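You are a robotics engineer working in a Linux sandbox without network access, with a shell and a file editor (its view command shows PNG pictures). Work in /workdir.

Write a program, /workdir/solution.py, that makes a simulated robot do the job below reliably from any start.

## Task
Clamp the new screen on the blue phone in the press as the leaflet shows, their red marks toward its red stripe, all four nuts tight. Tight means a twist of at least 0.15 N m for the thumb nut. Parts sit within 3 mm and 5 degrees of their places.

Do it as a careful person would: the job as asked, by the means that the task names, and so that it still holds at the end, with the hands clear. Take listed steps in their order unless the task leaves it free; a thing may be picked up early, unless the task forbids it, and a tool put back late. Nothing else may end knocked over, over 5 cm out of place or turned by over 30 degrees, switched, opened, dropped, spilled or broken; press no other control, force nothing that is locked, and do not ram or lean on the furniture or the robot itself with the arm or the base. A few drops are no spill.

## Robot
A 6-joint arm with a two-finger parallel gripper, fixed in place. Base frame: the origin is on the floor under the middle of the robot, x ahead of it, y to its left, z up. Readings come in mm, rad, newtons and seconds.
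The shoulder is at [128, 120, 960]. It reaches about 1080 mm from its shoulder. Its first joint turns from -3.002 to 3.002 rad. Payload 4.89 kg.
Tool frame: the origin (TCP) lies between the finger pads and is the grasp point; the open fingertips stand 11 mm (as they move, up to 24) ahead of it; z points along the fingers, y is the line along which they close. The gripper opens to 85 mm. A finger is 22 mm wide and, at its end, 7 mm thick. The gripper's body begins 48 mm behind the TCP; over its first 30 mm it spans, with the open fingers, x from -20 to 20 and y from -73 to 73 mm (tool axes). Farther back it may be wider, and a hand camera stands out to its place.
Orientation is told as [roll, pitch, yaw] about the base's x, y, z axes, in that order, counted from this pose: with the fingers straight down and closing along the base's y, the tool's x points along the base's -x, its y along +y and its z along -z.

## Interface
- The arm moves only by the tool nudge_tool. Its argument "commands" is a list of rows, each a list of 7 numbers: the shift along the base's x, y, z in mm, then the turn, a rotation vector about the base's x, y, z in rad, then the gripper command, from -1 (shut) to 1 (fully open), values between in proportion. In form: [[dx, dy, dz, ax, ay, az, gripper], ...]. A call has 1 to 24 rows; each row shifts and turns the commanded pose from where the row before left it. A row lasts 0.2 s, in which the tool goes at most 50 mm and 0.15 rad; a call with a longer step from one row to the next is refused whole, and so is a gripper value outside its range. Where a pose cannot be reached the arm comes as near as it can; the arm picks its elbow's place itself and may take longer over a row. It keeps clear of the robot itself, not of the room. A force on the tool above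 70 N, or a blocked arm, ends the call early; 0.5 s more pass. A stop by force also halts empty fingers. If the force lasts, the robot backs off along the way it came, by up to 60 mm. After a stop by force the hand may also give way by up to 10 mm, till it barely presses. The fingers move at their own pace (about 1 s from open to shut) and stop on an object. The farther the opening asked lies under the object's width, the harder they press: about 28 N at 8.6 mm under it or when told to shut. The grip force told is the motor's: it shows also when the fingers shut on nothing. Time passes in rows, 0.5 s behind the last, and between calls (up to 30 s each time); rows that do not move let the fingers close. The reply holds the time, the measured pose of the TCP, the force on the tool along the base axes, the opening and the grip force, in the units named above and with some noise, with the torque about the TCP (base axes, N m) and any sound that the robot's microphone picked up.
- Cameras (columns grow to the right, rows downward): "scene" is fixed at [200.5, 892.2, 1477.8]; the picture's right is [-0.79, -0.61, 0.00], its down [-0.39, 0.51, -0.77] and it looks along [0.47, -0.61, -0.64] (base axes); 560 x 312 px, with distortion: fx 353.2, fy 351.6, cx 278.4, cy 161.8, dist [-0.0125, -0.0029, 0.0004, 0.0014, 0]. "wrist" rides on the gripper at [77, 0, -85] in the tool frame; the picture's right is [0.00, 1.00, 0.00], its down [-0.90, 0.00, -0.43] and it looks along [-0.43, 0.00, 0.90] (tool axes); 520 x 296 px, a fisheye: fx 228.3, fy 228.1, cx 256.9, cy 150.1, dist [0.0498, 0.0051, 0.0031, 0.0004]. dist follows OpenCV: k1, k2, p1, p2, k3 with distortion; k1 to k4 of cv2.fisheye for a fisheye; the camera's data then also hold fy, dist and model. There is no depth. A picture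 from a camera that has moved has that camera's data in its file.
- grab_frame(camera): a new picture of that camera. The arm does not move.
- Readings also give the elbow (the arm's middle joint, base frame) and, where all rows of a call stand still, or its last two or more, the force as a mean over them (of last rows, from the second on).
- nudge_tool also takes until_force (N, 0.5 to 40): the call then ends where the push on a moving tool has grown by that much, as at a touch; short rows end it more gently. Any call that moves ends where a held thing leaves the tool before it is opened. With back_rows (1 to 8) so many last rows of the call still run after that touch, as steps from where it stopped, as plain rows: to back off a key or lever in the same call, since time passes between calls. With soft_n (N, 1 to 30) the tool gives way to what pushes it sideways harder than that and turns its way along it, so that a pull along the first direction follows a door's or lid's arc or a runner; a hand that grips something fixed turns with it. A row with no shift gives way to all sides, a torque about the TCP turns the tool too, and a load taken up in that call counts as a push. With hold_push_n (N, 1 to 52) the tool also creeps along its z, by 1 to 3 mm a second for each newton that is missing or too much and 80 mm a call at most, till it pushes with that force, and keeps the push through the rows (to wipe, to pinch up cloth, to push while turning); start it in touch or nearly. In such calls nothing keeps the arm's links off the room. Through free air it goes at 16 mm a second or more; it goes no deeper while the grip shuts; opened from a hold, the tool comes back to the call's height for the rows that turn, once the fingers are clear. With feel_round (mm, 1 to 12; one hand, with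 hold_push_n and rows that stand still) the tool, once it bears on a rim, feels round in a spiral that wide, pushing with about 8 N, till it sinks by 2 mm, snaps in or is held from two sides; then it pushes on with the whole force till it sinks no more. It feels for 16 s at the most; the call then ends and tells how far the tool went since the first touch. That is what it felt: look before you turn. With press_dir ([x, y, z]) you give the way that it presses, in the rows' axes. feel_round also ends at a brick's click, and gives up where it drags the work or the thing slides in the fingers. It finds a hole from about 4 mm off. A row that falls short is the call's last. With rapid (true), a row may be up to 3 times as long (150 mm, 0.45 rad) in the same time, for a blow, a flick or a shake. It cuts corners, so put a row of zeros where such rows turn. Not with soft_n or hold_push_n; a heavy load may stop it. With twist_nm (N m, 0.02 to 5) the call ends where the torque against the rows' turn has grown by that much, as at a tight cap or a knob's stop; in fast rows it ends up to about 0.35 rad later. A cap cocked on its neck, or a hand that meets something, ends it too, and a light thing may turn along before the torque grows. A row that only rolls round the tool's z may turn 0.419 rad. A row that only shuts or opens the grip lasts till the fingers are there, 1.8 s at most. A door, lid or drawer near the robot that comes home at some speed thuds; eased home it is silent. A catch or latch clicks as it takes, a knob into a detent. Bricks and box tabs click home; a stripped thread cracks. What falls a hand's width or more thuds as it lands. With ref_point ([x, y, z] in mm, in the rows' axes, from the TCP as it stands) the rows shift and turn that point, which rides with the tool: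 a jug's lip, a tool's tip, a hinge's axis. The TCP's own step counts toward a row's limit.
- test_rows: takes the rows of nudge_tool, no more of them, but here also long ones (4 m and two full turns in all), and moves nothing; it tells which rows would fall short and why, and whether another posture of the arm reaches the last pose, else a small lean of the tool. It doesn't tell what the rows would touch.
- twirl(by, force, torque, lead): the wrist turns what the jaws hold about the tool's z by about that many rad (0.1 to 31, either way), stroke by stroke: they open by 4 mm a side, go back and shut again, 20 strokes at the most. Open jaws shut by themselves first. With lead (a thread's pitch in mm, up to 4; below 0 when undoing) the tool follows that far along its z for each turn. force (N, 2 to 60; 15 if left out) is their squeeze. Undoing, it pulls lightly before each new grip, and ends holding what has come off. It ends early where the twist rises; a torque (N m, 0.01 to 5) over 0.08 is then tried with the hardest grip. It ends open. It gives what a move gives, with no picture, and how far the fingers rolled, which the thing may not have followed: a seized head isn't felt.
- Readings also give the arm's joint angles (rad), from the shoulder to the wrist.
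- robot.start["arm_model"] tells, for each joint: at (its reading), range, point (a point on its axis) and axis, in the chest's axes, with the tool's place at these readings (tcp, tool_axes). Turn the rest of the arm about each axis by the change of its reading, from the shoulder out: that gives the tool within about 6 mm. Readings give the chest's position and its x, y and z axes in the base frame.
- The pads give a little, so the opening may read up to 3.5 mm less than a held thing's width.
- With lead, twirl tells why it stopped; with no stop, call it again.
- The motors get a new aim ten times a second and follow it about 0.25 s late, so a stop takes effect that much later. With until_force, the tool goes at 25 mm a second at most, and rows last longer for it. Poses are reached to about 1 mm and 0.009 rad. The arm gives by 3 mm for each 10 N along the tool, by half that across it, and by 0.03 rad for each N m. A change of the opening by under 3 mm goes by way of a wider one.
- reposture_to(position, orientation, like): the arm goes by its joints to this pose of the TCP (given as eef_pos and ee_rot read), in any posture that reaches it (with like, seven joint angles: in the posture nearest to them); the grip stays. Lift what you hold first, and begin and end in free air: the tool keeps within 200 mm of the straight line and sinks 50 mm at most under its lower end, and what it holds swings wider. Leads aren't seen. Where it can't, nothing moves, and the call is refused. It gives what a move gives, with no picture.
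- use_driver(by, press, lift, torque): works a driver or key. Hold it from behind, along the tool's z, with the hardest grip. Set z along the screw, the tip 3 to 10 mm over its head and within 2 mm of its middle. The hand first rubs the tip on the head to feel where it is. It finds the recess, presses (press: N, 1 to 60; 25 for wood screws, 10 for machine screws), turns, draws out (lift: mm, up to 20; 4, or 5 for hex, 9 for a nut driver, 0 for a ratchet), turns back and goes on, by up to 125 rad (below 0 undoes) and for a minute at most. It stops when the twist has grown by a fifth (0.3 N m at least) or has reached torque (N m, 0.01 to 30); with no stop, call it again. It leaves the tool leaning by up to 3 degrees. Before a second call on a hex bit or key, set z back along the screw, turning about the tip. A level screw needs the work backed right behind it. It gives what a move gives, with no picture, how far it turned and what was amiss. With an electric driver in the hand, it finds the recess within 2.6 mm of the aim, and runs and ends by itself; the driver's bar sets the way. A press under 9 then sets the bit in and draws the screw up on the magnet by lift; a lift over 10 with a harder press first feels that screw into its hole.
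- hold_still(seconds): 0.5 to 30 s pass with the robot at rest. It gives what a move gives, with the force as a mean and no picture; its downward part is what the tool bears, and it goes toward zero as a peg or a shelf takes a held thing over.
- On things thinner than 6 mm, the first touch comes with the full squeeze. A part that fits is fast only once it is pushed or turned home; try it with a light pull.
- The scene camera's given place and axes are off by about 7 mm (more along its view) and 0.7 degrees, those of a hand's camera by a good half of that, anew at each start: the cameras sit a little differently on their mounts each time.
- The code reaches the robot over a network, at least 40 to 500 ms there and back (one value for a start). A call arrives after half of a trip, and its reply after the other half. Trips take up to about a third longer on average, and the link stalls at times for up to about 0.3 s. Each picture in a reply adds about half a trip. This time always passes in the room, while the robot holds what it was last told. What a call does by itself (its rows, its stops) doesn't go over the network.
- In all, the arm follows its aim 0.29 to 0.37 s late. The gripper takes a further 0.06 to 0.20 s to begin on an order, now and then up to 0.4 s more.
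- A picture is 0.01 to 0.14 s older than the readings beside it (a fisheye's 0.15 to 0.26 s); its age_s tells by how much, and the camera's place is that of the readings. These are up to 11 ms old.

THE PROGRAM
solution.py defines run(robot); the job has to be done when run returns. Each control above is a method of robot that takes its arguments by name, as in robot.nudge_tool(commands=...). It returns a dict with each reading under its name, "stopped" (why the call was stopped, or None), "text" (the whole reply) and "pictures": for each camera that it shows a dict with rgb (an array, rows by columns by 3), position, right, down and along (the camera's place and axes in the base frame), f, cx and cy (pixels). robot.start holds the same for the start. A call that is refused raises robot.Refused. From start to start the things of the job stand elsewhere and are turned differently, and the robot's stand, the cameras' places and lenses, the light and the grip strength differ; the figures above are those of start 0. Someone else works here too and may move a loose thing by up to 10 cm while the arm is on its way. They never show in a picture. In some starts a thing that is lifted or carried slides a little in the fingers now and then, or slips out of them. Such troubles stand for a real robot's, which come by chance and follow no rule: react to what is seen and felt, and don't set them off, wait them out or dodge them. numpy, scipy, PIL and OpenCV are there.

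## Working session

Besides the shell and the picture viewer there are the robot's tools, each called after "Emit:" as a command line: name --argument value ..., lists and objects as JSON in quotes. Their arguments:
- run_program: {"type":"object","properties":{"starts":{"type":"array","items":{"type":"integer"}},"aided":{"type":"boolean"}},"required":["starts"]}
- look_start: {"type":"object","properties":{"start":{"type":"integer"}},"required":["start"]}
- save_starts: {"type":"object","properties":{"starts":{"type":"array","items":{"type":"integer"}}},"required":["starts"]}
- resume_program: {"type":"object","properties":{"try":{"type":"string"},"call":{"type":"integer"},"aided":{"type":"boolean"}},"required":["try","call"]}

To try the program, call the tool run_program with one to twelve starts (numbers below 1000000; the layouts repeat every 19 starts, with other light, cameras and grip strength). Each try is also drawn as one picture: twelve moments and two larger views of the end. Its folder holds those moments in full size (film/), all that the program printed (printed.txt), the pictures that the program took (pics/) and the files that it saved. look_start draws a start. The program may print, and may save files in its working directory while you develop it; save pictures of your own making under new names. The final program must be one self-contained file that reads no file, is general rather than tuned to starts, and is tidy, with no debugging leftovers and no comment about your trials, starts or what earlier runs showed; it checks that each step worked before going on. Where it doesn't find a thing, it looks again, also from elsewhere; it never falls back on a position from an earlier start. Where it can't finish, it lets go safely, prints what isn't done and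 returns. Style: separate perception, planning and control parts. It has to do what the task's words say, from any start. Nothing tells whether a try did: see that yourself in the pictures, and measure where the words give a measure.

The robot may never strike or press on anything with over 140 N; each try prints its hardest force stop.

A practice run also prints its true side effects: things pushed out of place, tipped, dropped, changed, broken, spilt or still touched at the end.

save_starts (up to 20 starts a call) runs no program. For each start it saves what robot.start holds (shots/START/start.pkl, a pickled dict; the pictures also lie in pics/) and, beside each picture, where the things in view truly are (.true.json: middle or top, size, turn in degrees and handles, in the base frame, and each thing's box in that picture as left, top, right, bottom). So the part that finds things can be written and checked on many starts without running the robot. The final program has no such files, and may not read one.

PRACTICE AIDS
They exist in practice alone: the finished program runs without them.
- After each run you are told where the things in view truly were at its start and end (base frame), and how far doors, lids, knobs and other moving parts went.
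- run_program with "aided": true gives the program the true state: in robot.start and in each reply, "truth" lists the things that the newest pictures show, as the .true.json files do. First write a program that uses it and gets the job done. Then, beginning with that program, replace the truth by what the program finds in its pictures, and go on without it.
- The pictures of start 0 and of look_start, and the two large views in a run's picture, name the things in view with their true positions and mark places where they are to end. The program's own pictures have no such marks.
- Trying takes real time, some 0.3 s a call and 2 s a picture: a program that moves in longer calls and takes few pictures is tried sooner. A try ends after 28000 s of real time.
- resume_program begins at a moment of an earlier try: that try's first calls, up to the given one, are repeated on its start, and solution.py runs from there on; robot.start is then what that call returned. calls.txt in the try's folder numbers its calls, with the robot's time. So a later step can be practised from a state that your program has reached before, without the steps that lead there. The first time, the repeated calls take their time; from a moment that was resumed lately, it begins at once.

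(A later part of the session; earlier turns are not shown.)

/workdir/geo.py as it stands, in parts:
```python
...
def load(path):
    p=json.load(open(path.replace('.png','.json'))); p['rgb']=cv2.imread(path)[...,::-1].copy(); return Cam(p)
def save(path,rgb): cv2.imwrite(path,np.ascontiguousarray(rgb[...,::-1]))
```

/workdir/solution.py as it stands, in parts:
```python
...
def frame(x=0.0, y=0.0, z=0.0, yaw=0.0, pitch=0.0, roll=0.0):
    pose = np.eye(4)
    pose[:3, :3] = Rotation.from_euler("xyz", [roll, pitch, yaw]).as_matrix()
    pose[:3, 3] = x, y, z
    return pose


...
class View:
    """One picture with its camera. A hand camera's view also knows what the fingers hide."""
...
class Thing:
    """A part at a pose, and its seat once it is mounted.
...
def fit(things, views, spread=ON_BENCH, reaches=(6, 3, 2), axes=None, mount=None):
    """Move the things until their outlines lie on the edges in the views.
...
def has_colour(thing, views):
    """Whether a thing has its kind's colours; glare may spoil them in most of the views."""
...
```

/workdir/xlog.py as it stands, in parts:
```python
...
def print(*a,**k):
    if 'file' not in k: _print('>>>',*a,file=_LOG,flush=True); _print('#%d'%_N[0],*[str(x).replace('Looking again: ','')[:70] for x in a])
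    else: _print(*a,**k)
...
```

```bash
cd /workdir && sed -n 60,268p src/a_geometry.py; cat src/c_view.py
```

```text
def at_place(pose, place):
    return frame(*(place - pose[:3, 3])) @ pose


def backed(hand, distance):
    """A hand pose drawn back upward; a steeply rolled hand goes at right angles to its closing line."""
    across = hand[:3, 1] * (abs(hand[2, 1]) > 0.2)
    way = (0, 0, 1) - across * across[2]
    return frame(*distance * way / np.linalg.norm(way)) @ hand


def place_of(pose):
    return pose[:3, 3]


def yaw_of(pose):
    return np.arctan2(pose[1, 0], pose[0, 0])


def tilt_of(pose):
    return np.arccos(np.clip(pose[2, 2], -1, 1))


def turn_between(start, end):
    """Rotation vector, in base axes, that takes one pose's axes to the other's."""
    return Rotation.from_matrix(end[:3, :3] @ start[:3, :3].T).as_rotvec()


def apart(one, other):
    """Horizontal distance between two poses."""
    return np.linalg.norm(one[:2, 3] - other[:2, 3])


def wrap(angle, period=2 * np.pi):
    return (angle + period / 2) % period - period / 2


def rectangle(length, width, x=0.0, y=0.0, corner=0.0):
    """Outline of a rectangle, with rounded corners if a radius is given."""
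    points = []
    for quarter, (sx, sy) in enumerate([(1, 1), (-1, 1), (-1, -1), (1, -1)]):
        for angle in (quarter + np.linspace(0, 1, 4 if corner else 1)) * np.pi / 2:
            points.append([x + sx * (length / 2 - corner) + corner * np.cos(angle),
                           y + sy * (width / 2 - corner) + corner * np.sin(angle)])
    return np.array(points)


def circle(diameter, x=0.0, y=0.0, sides=24):
    angles = np.arange(sides) * 2 * np.pi / sides
    return np.c_[x + diameter / 2 * np.cos(angles), y + diameter / 2 * np.sin(angles)]


def prism(outline, *heights):
    """Corners of an outline repeated at the given heights."""
    return np.vstack([np.c_[outline, np.full(len(outline), float(z))] for z in heights])


def box(xs, ys, zs):
    return np.array(list(itertools.product(xs, ys, zs)), float)


def fill_in(corners, spacing):
    """Points on all the lines between a convex piece's corners."""
    return np.vstack([np.linspace(one, other, int(np.linalg.norm(other - one) / spacing) + 2)
                      for one, other in itertools.combinations(corners, 2)])


class Block:
    """A box that stands on a pose's origin."""

    def __init__(self, pose, size):
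        self.half = np.array(size) / 2
        self.to_own = inverse(pose @ frame(z=self.half[2]))
        self.top = transform(pose, prism(rectangle(*size[:2]), 0, size[2]))[:, 2].max()

    def distances(self, points):
        outside = np.abs(transform(self.to_own, points)) - self.half
        return np.linalg.norm(np.maximum(outside, 0), axis=-1) + np.minimum(outside.max(-1), 0)


def fingertip(gap):
    """How far the fingertips stand ahead of the TCP; they swing on 55 mm links."""
    return 24.1 - 55 + np.sqrt(55 ** 2 - ((gap - 14) / 2) ** 2)


def finger_solids(gap):
    """Convex pieces of both fingers in the hand frame: pad, knuckle and links."""
    end, half = -fingertip(gap), gap / 2
    knee = (63 + 0.1 * gap, 62 + 0.28 * gap)
    links = [(half + 2, end + 38), (half + 32, end + 44), knee, (35, 90), (13, 75), (13, 60)]
    one = [box((-11, 11), (half, half + 7), (end, end + 38)),
           box((-8, 8), (half + 7, half + 14), (end + 12, end + 38)),
           np.array([(x, y, z) for x in (-19, 19) for y, z in links], float)]
    return one + [solid * [1, -1, 1] for solid in one]


OPEN = 85.0
PALM = box((-32, 32), (-38, 38), (62, 75))
UPPER_HAND = [box((-115, -40), (-25, 25), (70, 125)), box((35, 62), (-20, 20), (80, 130)),
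              prism(circle(84, sides=8), 75, 300)]


@dataclass
class Edge:
    """A convex piece whose outline shows in pictures, and the colour change to look for there.

    With a sign, the first mix of red, green and blue is higher (+1) or lower (-1) inside the
    outline. With sign 0 any change in the mixes counts. A flat mark faces up (+1) or down (-1).
    """
    corners: np.ndarray
    mixes: tuple
    sign: int = 0
    facing: int = 0

    @property
    def solid(self):
        return not self.facing


def printed(outline, z, mixes, sign):
    return Edge(prism(outline, z), mixes, sign, facing=1)


def hole(outline, top, mixes):
    """Both mouths of a hole through a part."""
    return [printed(outline, top, mixes, -1), Edge(prism(outline, 0), mixes, -1, facing=-1)]


@dataclass(eq=False)
class Kind:
    """A kind of part, which looks the same after a turn by its period (0 if it is round).

    Each of its colours is a test with the points at which that holds. The fingers close across
    its width, with their tips at one of the given heights over its underside. They may be shifted
    along the part, and rolled about its length by some degrees. After a fall it may lie at a
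    pitch and roll, in degrees, at which it rests on a level or leans on something.
    """
    name: str
    size: tuple
    period: float
    edges: list
    colours: list
    tips: tuple = ()
    shifts: tuple = (0,)
    rolls: tuple = (0,)
    rests: tuple = ((0, 0),)
    leans: tuple = ()

    @cached_property
    def body(self):
        """The corners of its solid pieces."""
        return np.vstack([edge.corners for edge in self.edges if edge.solid]
                         or [prism(rectangle(*self.size[:2]), 0, self.size[2])])

    @cached_property
    def outline(self):
        """Points all over the box that it fits in."""
        return fill_in(prism(rectangle(*self.size[:2]), 0, self.size[2]), 5)

    def laid(self, pose):
        """The pose moved so that the part's middle is over the origin and its lowest point at height 0."""
        x, y, _ = transform(pose, (0, 0, self.size[2] / 2))
        return frame(-x, -y, -transform(pose, self.body)[:, 2].min()) @ pose

    def lying(self, angles):
        return self.laid(frame(0, 0, 0, 0, *np.radians(angles))) if any(angles) else np.eye(4)


@dataclass(eq=False)
class Seat:
    """Where a part belongs in the press's frame, and how far above that it meets its guides and comes to rest.

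    Its proof is the share of the part's outlines that has to show there for one look to be enough.
    """
    kind: Kind
    pose: np.ndarray
    entry: float
    rest: float = 0.0
    proof: float = 0.6


def is_orange(rgb):
    red, green, blue = np.moveaxis(rgb, -1, 0)
    return (red > 1.3 * green) & (red > 1.8 * blue)


def is_yellow(rgb):
    red, green, blue = np.moveaxis(rgb, -1, 0)
    return (green - blue > 0.35 * green + 10) & (green > 0.68 * red) & (red > 0.85 * green)


def is_brass(rgb):
    red, green, blue = np.moveaxis(rgb, -1, 0)
    return (blue < 0.7 * green) & (green > 0.54 * red) & (red > 0.85 * green)


def is_teal(rgb):
    red, green, blue = np.moveaxis(rgb, -1, 0)
    return (green - red > 0.2 * green + 5) & (blue - red > 0.2 * blue + 5)


def is_blue(rgb):
    return rgb[..., 2] > 1.1 * rgb[..., 0]


def is_grey(rgb):
    return rgb.min(-1) > 0.55 * rgb.max(-1)




# ======================================================================================
# Perception: cameras and edge fitting
# ======================================================================================


class View:
    """One picture with its camera. A hand camera's view also knows what the fingers hide."""

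    def __init__(self, picture, hand=None, gap=None):
        self.rgb = picture["rgb"].astype(np.float32)
        self.focal = np.array([picture["f"], picture.get("fy", picture["f"])])
        self.centre = np.array([picture["cx"], picture["cy"]])
        self.dist = np.array(picture.get("dist", np.zeros(5)), float)
        self.fisheye = picture.get("model") == "fisheye"
        axes = np.array([picture["right"], picture["down"], picture["along"]]).T
        self.told = np.eye(4)
        self.told[:3, :3] = Rotation.from_matrix(axes).as_matrix()
        self.told[:3, 3] = picture["position"]
        self.hand, self.gap = hand, gap
        self.set_mount(np.zeros(6))

    def set_mount(self, mount):
        """Correct the told camera pose by the camera's offset on its mount."""
        self.pose = self.told @ twist(mount)
        self.clear = np.zeros(self.rgb.shape[:2], np.uint8)
        self.clear[3:-3, 3:-3] = 1
        if self.hand is None:
            return
        self.clear &= cv2.circle(np.zeros_like(self.clear), self.centre.astype(int), int(1.1 * self.focal[0]), 1, -1)
        hidden = np.zeros_like(self.clear)
        for solid in finger_solids(self.gap) + [PALM]:
            pixels = self.project(transform(self.hand, fill_in(solid, 20)))
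            cv2.fillConvexPoly(hidden, cv2.convexHull(np.round(pixels).astype(np.int32)), 1)
        margin = 5 if np.any(mount) else 25
        self.clear[cv2.dilate(hidden, np.ones((margin, margin), np.uint8)) > 0] = 0

    def project(self, points):
        local = (np.asarray(points, float) - place_of(self.pose)) @ self.pose[:3, :3]
        k = self.dist
        if self.fisheye:
            radius = np.hypot(local[..., 0], local[..., 1]) + 1e-9
            angle = np.arctan2(radius, local[..., 2])
            square = angle * angle
            scale = angle * (1 + square * (k[0] + square * (k[1] + square * (k[2] + square * k[3])))) / radius
            flat = local[..., :2] * scale[..., None]
        else:
            flat = local[..., :2] / np.maximum(local[..., 2:], 1e-3)
            square = np.minimum((flat ** 2).sum(-1, keepdims=True), 2.0)
            flat = flat * (1 + square * (k[0] + square * k[1]))
        return flat * self.focal + self.centre

    def sees(self, pixels):
        """Which of the pixels lie in the picture and aren't hidden by the fingers."""
        cols = np.clip(np.round(pixels[..., 0]), 0, self.clear.shape[1] - 1).astype(int)
        rows = np.clip(np.round(pixels[..., 1]), 0, self.clear.shape[0] - 1).astype(int)
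        return self.clear[rows, cols] > 0

    def sample(self, pixels):
        pixels = pixels.astype(np.float32)
        return cv2.remap(self.rgb, pixels[..., 0], pixels[..., 1], cv2.INTER_CUBIC,
                         borderMode=cv2.BORDER_REPLICATE)

    def colours(self, points):
        """Colours at those of the points that are in sight."""
        pixels = self.project(points)
        return self.sample(pixels[None])[0][self.sees(pixels)]


def outline_points(view, kind, pose):
    """Points along a part's outlines as this view sees them.

    Returns, for each edge that shows, the edge with its points and tangents in the part's frame.
    """
    to_camera = inverse(view.pose) @ pose

    def flatten(points):
        local = transform(to_camera, points)
        return local[:, :2] / np.maximum(local[:, 2:], 1.0) * view.focal[0]

    eye = place_of(inverse(to_camera))
    edges = [edge for edge in kind.edges
             if edge.solid or edge.facing * (eye[2] - edge.corners[0, 2]) > 0.25 * np.linalg.norm(eye)]
    hulls = []
    for edge in edges:
        flat = flatten(edge.corners).astype(np.float32)
        order = cv2.convexHull(flat, returnPoints=False).ravel()
        hulls.append((edge.corners[order], flat[order]))
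    found = []
    for edge, (corners, flat) in zip(edges, hulls):
        spans = np.roll(corners, -1, axis=0) - corners
        lengths = np.linalg.norm(view.project(transform(pose, corners + spans))
                                 - view.project(transform(pose, corners)), axis=1)
        counts = np.clip((lengths / 2.5).astype(int), 1, 40)
        side = np.repeat(np.arange(len(corners)), counts)
        shares = np.concatenate([(np.arange(count) + 1) / (count + 1) for count in counts])
        points = corners[side] + shares[:, None] * spans[side]
        keep = lengths[side] > 0.3
        for other, (_, around) in zip(edges, hulls):
            if other is not edge and edge.solid and other.solid:
                along = np.roll(around, -1, axis=0) - around
                along /= np.linalg.norm(along, axis=1, keepdims=True) + 1e-9
                offset = flatten(points)[:, None] - around
                keep &= (along[:, 0] * offset[..., 1] - along[:, 1] * offset[..., 0]).min(1) < 0.05
        tangents = spans[side] / (np.linalg.norm(spans[side], axis=1, keepdims=True) + 1e-9)
        found.append((edge, points[keep], tangents[keep]))
    return found


@dataclass
class Matches:
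    """Outline points of one part paired with the edges that one view shows next to them."""
    view: View
    points: np.ndarray
    pixels: np.ndarray
    normals: np.ndarray
    strength: np.ndarray
    share_seen: float

    def errors(self, pose):
        return ((self.view.project(transform(pose, self.points)) - self.pixels) * self.normals).sum(1)

    def rates(self, pose, pivot):
        """How the errors change as the part shifts along and turns about the pivot's axes."""
        points = transform(pose, self.points)
        moved = self.view.project(points[:, None] + 0.01 * pivot[:3, :3].T) - self.view.project(points)[:, None]
        shift = (moved * self.normals[:, None]).sum(2) / 0.01
        return np.c_[shift, np.cross(transform(inverse(pivot), points), shift)]


def match_edges(view, kind, pose, reach):
    """Search up to reach pixels across a part's outlines for the edges in the picture."""
    step = 0.25
    offsets = np.arange(-reach - 2, reach + 2 + step / 2, step)
    nearness = np.exp(-0.5 * (offsets / (1.2 * reach)) ** 2) * (np.abs(offsets) <= reach)
    columns, total = [], 0
    for edge, points, tangents in outline_points(view, kind, pose):
        total += len(points)
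        pixels = view.project(transform(pose, points))
        along = view.project(transform(pose, points + 0.1 * tangents)) - pixels
        normals = along[:, ::-1] * [1, -1] / (np.linalg.norm(along, axis=1, keepdims=True) + 1e-9)
        seen = view.sees(pixels) & view.sees(pixels + 2 * normals) & view.sees(pixels - 2 * normals)
        if not seen.any():
            continue
        points, pixels, normals = points[seen], pixels[seen], normals[seen]
        probes = pixels[:, None] + offsets[None, :, None] * normals[:, None]
        profiles = view.sample(probes) @ np.array(edge.mixes, np.float32).T
        slopes = gaussian_filter1d(profiles, 0.7 / step, axis=1, order=1, mode="nearest") / step
        response = -edge.sign * slopes[..., 0] if edge.sign else np.linalg.norm(slopes, axis=2)
        peaks = (response >= np.roll(response, 1, 1)) & (response >= np.roll(response, -1, 1))
        score = np.maximum(response, 0) * peaks * nearness * view.sees(probes)
        best = np.clip(score.argmax(1), 1, len(offsets) - 2)
        rows = np.arange(len(best))
        before, peak, after = (response[rows, best + shift] for shift in (-1, 0, 1))
        shift = np.clip(0.5 * (after - before) / np.maximum(2 * peak - before - after, 1e-6), -1, 1)
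        found = pixels + (offsets[best] + shift * step)[:, None] * normals
        columns.append((points, found, normals, peak * (score[rows, best] > 0)))
    if not columns:
        return None
    joined = [np.concatenate(column) for column in zip(*columns)]
    return Matches(view, *joined, share_seen=len(joined[0]) / total)


@dataclass(eq=False)
class Thing:
    """A part at a pose, and its seat once it is mounted.

    Its support is the share of its outlines that the pictures bear out, and its least support
    that share in the direction where it is worst.
    """
    kind: Kind
    pose: np.ndarray
    support: float = 0.0
    least_support: float = 0.0
    share_seen: float = 0.0
    seat: Seat = None
    resting: bool = True

    @property
    def middle(self):
        return self.pose @ frame(z=self.kind.size[2] / 2)

    @property
    def block(self):
        return Block(self.pose, self.kind.size)

    @property
    def upright(self):
        return tilt_of(self.pose) < 0.1

    @property
    def in_sight(self):
        return self.share_seen > 0.3

    def is_among(self, others):
        return any(np.linalg.norm(place_of(other.middle) - place_of(self.middle)) < 2.5
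                   for other in others if other.kind is self.kind)


ON_BENCH = (30, 30, 0, 0, 0, 1)
ANY_HEIGHT = (30, 30, 30, 0, 0, 1)
ANY_POSE = (30, 30, 30, 0.3, 0.3, 1)
IN_FINGERS = (2, 0.5, 1, 0, 0.05, 0.02)
MOUNT_SPREAD = (5, 5, 9, 0.01, 0.01, 0.01)
BLUR_SPREAD = 0.3
WEAKEST_EDGE = 2.5
POOR_SUPPORT, FAIR_SUPPORT, GOOD_SUPPORT = 0.5, 0.6, 0.68


def judge(thing, matches, swell):
    """Note how well the matched edges bear a thing's pose out."""
    thing.support = thing.least_support = thing.share_seen = 0.0
    if matches:
        good = np.concatenate([(np.abs(match.errors(thing.pose) + swell) < 1) & (match.strength > WEAKEST_EDGE)
                               for match in matches])
        ways = np.vstack([match.rates(thing.pose, frame())[:, :2] for match in matches])
        ways /= np.linalg.norm(ways, axis=1, keepdims=True) + 1e-9
        thing.support, thing.share_seen = good.mean(), max(match.share_seen for match in matches)
        thing.least_support = eigvalsh(ways[good].T @ ways[good], ways.T @ ways + 1e-6 * np.eye(2))[0]


def fit(things, views, spread=ON_BENCH, reaches=(6, 3, 2), axes=None, mount=None):
    """Move the things until their outlines lie on the edges in the views.

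    spread tells how far a thing may be off along and about each of its axes (or the given
    axes); 0 fixes that freedom. With mount, the camera's offset is fitted too, and returned.
    Each thing's seventh unknown is the amount by which blur swells its outline.
    """
    first = [thing.pose for thing in things]
    pivots = [pose if axes is None else at_place(axes, place_of(pose)) for pose in first]
    scale = np.concatenate([(*spread[:5], spread[5] * bool(thing.kind.period), BLUR_SPREAD) for thing in things]
                           + [np.multiply(MOUNT_SPREAD, mount is not None)])
    state = np.r_[np.zeros(7 * len(things)), np.zeros(6) if mount is None else mount]
    free = scale > 0
    pairs = []
    for reach in reaches:
        pairs = [(index, match) for index, thing in enumerate(things) for view in views
                 if (match := match_edges(view, thing.kind, thing.pose, reach))]
        for slack in np.linspace(reach / 2, max(0.35, reach / 6), 5):
            normal = np.diag(0.25 / np.where(free, scale, 1) ** 2)
            pull = normal @ state
            for index, match in pairs:
                own = slice(7 * index, 7 * index + 7)
                pose = things[index].pose
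                errors = match.errors(pose) + state[own][6]
                rates = np.zeros((len(errors), len(state)))
                rates[:, own] = np.c_[match.rates(pose, at_place(pivots[index], place_of(pose))), np.ones(len(errors))]
                if mount is not None:
                    rates[:, -6:] = -match.rates(pose, match.view.pose)
                weights = np.clip(match.strength / 10, 0, 1) ** 2 * (match.strength > WEAKEST_EDGE)
                weighted = rates.T * weights / (1 + (errors / slack) ** 2)
                normal, pull = normal + weighted @ rates, pull + weighted @ errors
            state[free] -= np.linalg.solve(normal[np.ix_(free, free)], pull[free])
            for index, thing in enumerate(things):
                change = twist(state[7 * index:7 * index + 6])
                thing.pose = pivots[index] @ change @ inverse(pivots[index]) @ first[index]
            for view in views if mount is not None else ():
                view.set_mount(state[-6:])
    for index, thing in enumerate(things):
        judge(thing, [match for owner, match in pairs if owner == index], state[7 * index + 6])
    return None if mount is None else state[-6:]
```

```bash
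cd /workdir && cat src/d_search.py; grep -n -i -E "open\(|pickle|truth|imwrite|np\.save|np\.load|debug|todo|trial|start [0-9]" solution.py
```

```text
# ======================================================================================
# Perception: searching for the things
# ======================================================================================

LAYER = 4.0


def level_grid(low, high, z, cell):
    """Points of a level rectangle, indexed by x and y."""
    xs, ys = np.meshgrid(np.arange(low[0], high[0], cell), np.arange(low[1], high[1], cell), indexing="ij")
    return np.dstack([xs, ys, np.full_like(xs, z)])


def top_view(view, grid):
    """The picture as if it were painted on the grid, and which cells it covers."""
    pixels = view.project(grid)
    ahead = (grid - place_of(view.pose)) @ view.pose[:3, 2] > 0
    return view.sample(pixels), view.sees(pixels) & ahead


def spot_pad(view, z):
    """Where the yellow pad on its teal mat would be if it lay at this height, or None."""
    cell = 4.0
    grid = level_grid((100, -1100), (1300, 1100), z, cell)
    rgb, seen = top_view(view, grid)
    count, labels = cv2.connectedComponents((is_yellow(rgb) & seen).astype(np.uint8))
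    teal, best, best_score = is_teal(rgb) & seen, None, 0.1
    for label in range(1, count):
        blob = labels == label
        size = blob.sum() * cell ** 2 / (PAD.size[0] * PAD.size[1])
        if 0.3 < size < 3:
            around = (cv2.dilate(blob.astype(np.uint8), np.ones((11, 11), np.uint8)) > 0) & ~blob
            score = teal[around].mean() * min(size, 1 / size)
            if score > best_score:
                best, best_score = grid[blob].mean(0), score
    return best


def edge_field(views, grid, mixes, sign):
    """Outward direction and sureness of the edges that the views agree on in the grid's plane.

    The numbers are complex. With sign 0, edges of either sign count and the angles are doubled.
    """
    total, weights = np.zeros(grid.shape[:2], np.complex64), 1e-9
    for view in views:
        rgb, seen = top_view(view, grid)
        planes = cv2.GaussianBlur(rgb, (0, 0), 0.8) @ np.array(mixes, np.float32).T
        slopes = np.gradient(planes, axis=0) + 1j * np.gradient(planes, axis=1)
        if sign:
            sureness = -sign * slopes[..., 0] / (np.abs(slopes[..., 0]) + WEAKEST_EDGE)
        else:
            sureness = (slopes ** 2).sum(-1) / ((np.abs(slopes) ** 2).sum(-1) + WEAKEST_EDGE ** 2)
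        sight = place_of(view.pose) - grid
        weight = np.abs(sight[..., 2]) ** 3 / (sight ** 2).sum(-1) ** 2
        weight *= cv2.erode(seen.astype(np.uint8), np.ones((3, 3)))
        total, weights = total + weight * sureness, weights + weight
    return (total / weights).astype(np.complex64)


def template(kind, attitude):
    """A part's outlines from straight above, in level layers.

    Yields the mixes, sign and height of each piece with its points, its normals (both as complex
    numbers) and its weight. A solid's top may be lighter or darker than its sides, so its sign is left open.
    """
    overhead = View(dict(rgb=np.zeros((1, 1, 3)), f=1e5 / kind.size[0], cx=0, cy=0,
                         position=(0, 0, 1000), right=(1, 0, 0), down=(0, -1, 0), along=(0, 0, -1)))
    outlines = outline_points(overhead, kind, attitude)
    total = sum(np.sqrt(len(points)) for _, points, _ in outlines)
    for edge, points, tangents in outlines:
        points = transform(attitude, points)
        normals = 1j * np.exp(1j * np.angle(tangents @ attitude[:3, :3].T @ [1, 1j, 0]))
        layers = np.round(points[:, 2] / LAYER) * LAYER
        for z in np.unique(layers):
            yield ((edge.mixes, 0 if edge.solid else edge.sign, z), points[layers == z] @ [1, 1j, 0],
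                   normals[layers == z], 1 / (total * np.sqrt(len(points))))


class Matcher:
    """Slides a kind's outlines over the edges that the views show within a rectangle."""

    def __init__(self, kind, views, low, high):
        self.kind, self.views, self.spectra = kind, views, {}
        self.cell = float(np.clip(kind.size[0] / 45, 1.25, 3))
        margin = 0.6 * kind.size[0]
        self.grid = level_grid(np.subtract(low, margin), np.add(high, margin), 0, self.cell)
        self.outside = ((self.grid[..., :2] < low) | (self.grid[..., :2] > high)).any(-1)
        self.shape = [cv2.getOptimalDFTSize(size) for size in self.outside.shape]

    def spectrum(self, mixes, sign, z):
        key = mixes, sign, round(z)
        if key not in self.spectra:
            self.spectra[key] = fft2(edge_field(self.views, self.grid + (0, 0, z), mixes, sign), self.shape)
        return self.spectra[key]

    def kernels(self, pieces, yaw):
        kernels = {key: np.zeros(self.shape, np.complex64) for key, *_ in pieces}
        for key, points, normals, weight in pieces:
            cells = np.round(points * np.exp(1j * yaw) / self.cell)
            np.add.at(kernels[key], (cells.real.astype(int), cells.imag.astype(int)),
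                      weight * (normals * np.exp(1j * yaw)) ** (1 if key[1] else 2))
        return {key: fft2(kernel).conj() for key, kernel in kernels.items()}

    def likely_poses(self, heights, angles=(0, 0), least=-1):
        """Yields scores and poses, the best first, for the part lying at these angles at one of the heights."""
        attitude = self.kind.lying(angles)
        period = FULL_TURN if abs(attitude[2, 2]) < 0.99 else self.kind.period
        tried = list(itertools.product(np.arange(0, period or 1e-3, 3.0 * self.cell / self.kind.size[0]), heights))
        pieces = list(template(self.kind, attitude))
        best, chosen = np.full(self.outside.shape, -1.0), np.zeros(self.outside.shape, int)
        for index, (yaw, height) in enumerate(tried):
            if height == heights[0]:
                kernels = self.kernels(pieces, yaw)
            products = (self.spectrum(mixes, sign, z + height) * kernel for (mixes, sign, z), kernel in kernels.items())
            score = ifft2(sum(products)).real[:best.shape[0], :best.shape[1]]
            chosen[score > best], best = index, np.maximum(best, score)
        best[self.outside] = -1
        while best.max() > least:
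            peak = np.unravel_index(best.argmax(), best.shape)
            yaw, height = tried[chosen[peak]]
            yield float(best[peak]), frame(*self.grid[peak][:2], height, yaw) @ attitude
            best[np.linalg.norm(self.grid - self.grid[peak], axis=-1) < 0.8 * self.kind.size[1]] = -1


def best_match(kind, views, middle, half):
    """The score and pose of the best match for a level part within a square round a point."""
    return next(Matcher(kind, views, middle[:2] - half, middle[:2] + half).likely_poses([middle[2]]))


def best_views(views, pose, count=5):
    """The views that show a place from nearest and most nearly from above."""
    place = place_of(pose)

    def merit(view):
        sight = place_of(view.pose) - place
        return view.sees(view.project(place + box((-9, 9), (-9, 9), (9,)))).mean() * sight[2] / (sight @ sight)

    return sorted((view for view in views if merit(view) > 0), key=merit, reverse=True)[:count]


def find_leaflet(views, press):
    """The foot of the leaflet behind the press: the views agree on its print only in its true plane."""
    def face(foot, half_width, cell):
        sheet = level_grid((15, -half_width), (130, half_width), 0, cell)
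        return edge_field(views, transform(foot @ frame(pitch=LEAFLET_LEAN - np.pi / 2), sheet), BRIGHT, 1)

    def agreement(foot):
        return (np.abs(face(foot, 180, 3)) ** 2).mean()

    foot = press @ frame(PRESS.size[0] / 2 + 60, 0, -PRESS.size[2])
    for changes in ([frame(x) for x in range(-60, 100, 4)], [frame(yaw=yaw / 100) for yaw in range(-16, 17, 2)],
                    [frame(x) for x in range(-6, 7)], [frame(yaw=yaw / 200) for yaw in range(-3, 4)]):
        foot = max((foot @ change for change in changes), key=agreement)
    cell, span = 2, round(LEAFLET_SIZE[0] / 2)
    sides = np.abs(face(foot, LEAFLET_SIZE[0] / 2 + 100, cell).imag.mean(0))
    shifts = np.arange(-100, 100, cell)
    return foot @ frame(y=shifts[np.argmax(sides[:-span] * sides[span:] * np.exp(-0.5 * (shifts / 50) ** 2))])


def sight_line_at(view, point, z):
    """Where the camera's line of sight through a point has the height z."""
    eye = place_of(view.pose)
    return eye + (point - eye) * (z - eye[2]) / (point[2] - eye[2])


def find_press(views, spotter, spot):
    """The press and the pad beside it, given a spot that lay in line with the pad in one view."""
    matches = [best_match(PAD, views, sight_line_at(spotter, spot, z), 60) for z in np.arange(-150, 150, 10) + spot[2]]
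    pad = max(matches, key=lambda match: match[0])[1]
    score, press = best_match(PRESS, views, place_of(pad), 320)
    things = [Thing(PRESS, press), Thing(PAD, pad)]
    fit(things, views, ANY_HEIGHT)
    return things if score > 0.5 and all(has_colour(thing, views) for thing in things) else None


def calibrate(views, landmarks):
    """The hand camera's offset on its mount, from how the landmarks show in views from all sides."""
    return fit(landmarks, views, ANY_HEIGHT, (16, 11, 7, 4, 2, 2), mount=np.zeros(6))


def has_colour(thing, views):
    """Whether a thing has its kind's colours; glare may spoil them in most of the views."""
    def shows(test, patch):
        samples = [view.colours(transform(thing.pose, patch)) for view in views]
        votes = [test(np.median(colours, axis=0)) for colours in samples if len(colours)]
        return bool(votes) and np.mean(votes) > 0.3

    return all(shows(*colour) for colour in thing.kind.colours)


def measure(kind, pose, views, levels):
    """The ways a thing may lie near a pose: anyhow, or at rest on one of the levels, a function of its pose."""
    free = Thing(kind, pose, resting=False)
    fit([free], views, ANY_POSE, (8, 5, 3, 2))
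    options = [free]
    for start, attitude, z in itertools.product((free.pose, pose), map(kind.lying, kind.rests), levels(free.middle)):
        under = start @ inverse(attitude)
        if abs(z - under[2, 3]) < 9 and tilt_of(under) < 0.3:
            thing = Thing(kind, frame(*sight_line_at(views[0], place_of(under), z), yaw_of(under)) @ attitude)
            fit([thing], views, ON_BENCH, (4, 2), axes=np.eye(4))
            settling = (transform(start, kind.body) - transform(thing.pose, kind.body))[:, 2]
            if start is free.pose and np.abs(settling).max() < 2.5:
                return [thing]
            options.append(thing)
    return options


def track(thing, view):
    """The thing as one close view shows it."""
    seen = replace(thing)
    fit([seen], [view], ON_BENCH, (6, 3, 2), axes=np.eye(4))
    return seen


def find_in_hand(kind, view, in_hand):
    """A held part's pose in the hand frame. The pads centre it, but it may have slid or swung between them."""
    sags, swings, tries = (0, -4), (0, 0.12, -0.12), []
    if kind is WASHER:
        kind, sags, swings = replace(kind, edges=kind.edges[:1]), (0,), (0,)
    for slide, sag, swing in itertools.product((0, 4, -4), sags, swings):
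        thing = Thing(kind, view.hand @ at_place(frame(pitch=swing) @ in_hand, place_of(in_hand) + [slide, 0, sag]))
        fit([thing], [view], IN_FINGERS, (4, 2), axes=view.hand)
        tries.append((thing.support - (0.06 if tries else 0), thing))
        if tries[0][0] > 0.85:
            break
    best = max(tries, key=lambda entry: entry[0])[1]
    seen = inverse(view.hand) @ best.pose
    return replace(best, pose=at_place(seen, place_of(seen) * [1, 0, 1]))
```

```bash
cd /workdir && cat > t46.py <<'E'
import sys,glob,json,numpy as np,cv2
from PIL import Image
import solution as S
run=sys.argv[1]; centres=eval(sys.argv[2])
tiles=[]
for n,(x,y) in centres.items():
    press=S.frame(x,y,752); best=None
    for j in sorted(glob.glob(f'runs/{run}_start{n}/pics/*wrist.json')):
        d=json.load(open(j))
        if np.hypot(d['position'][0]-x,d['position'][1]-y)>130: continue
        d['rgb']=np.array(Image.open(j[:-5]+'.png').convert('RGB'))
        v=S.View(d); t=S.Thing(S.SCREEN,press@S.frame(z=8)); S.fit([t],[v],S.ANY_HEIGHT,(8,5,3,2),axes=np.eye(4))
        if d['position'][2]>895 and S.has_colour(t,[v]) and (best is None or t.support>best[0]): best=(t.support,j,d['rgb'])
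    print(n,best[:2])
    im=cv2.resize(best[2][:, 130:390],None,fx=1.25,fy=1.25,interpolation=cv2.INTER_CUBIC).copy()
    cv2.putText(im,str(n),(5,22),0,0.7,(255,255,0),2); tiles.append(im)
Image.fromarray(np.vstack([np.hstack(tiles[i:i+4]) for i in range(0,len(tiles),4)])).save(f'v/screens_{run}.png')
E
python3 t46.py 022 "{109:(818,305),110:(668,405),111:(768,355),112:(768,255),113:(818,355),114:(718,405),115:(768,355),116:(768,355),117:(718,355),118:(768,255),119:(668,455),120:(768,405)}"
```

```text
109 (np.float64(0.9662921348314607), 'runs/022_start109/pics/240_wrist.json')
110 (np.float64(0.9662921348314607), 'runs/022_start110/pics/304_wrist.json')
111 (np.float64(0.9834254143646409), 'runs/022_start111/pics/309_wrist.json')
112 (np.float64(0.9888888888888889), 'runs/022_start112/pics/255_wrist.json')
113 (np.float64(0.9602272727272727), 'runs/022_start113/pics/354_wrist.json')
114 (np.float64(0.9666666666666667), 'runs/022_start114/pics/278_wrist.json')
115 (np.float64(0.9444444444444444), 'runs/022_start115/pics/259_wrist.json')
116 (np.float64(0.9602272727272727), 'runs/022_start116/pics/248_wrist.json')
117 (np.float64(0.9438202247191011), 'runs/022_start117/pics/224_wrist.json')
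118 (np.float64(0.4692737430167598), 'runs/022_start118/pics/255_wrist.json')
119 (np.float64(0.9779005524861878), 'runs/022_start119/pics/264_wrist.json')
120 (np.float64(0.9611111111111111), 'runs/022_start120/pics/242_wrist.json')
```

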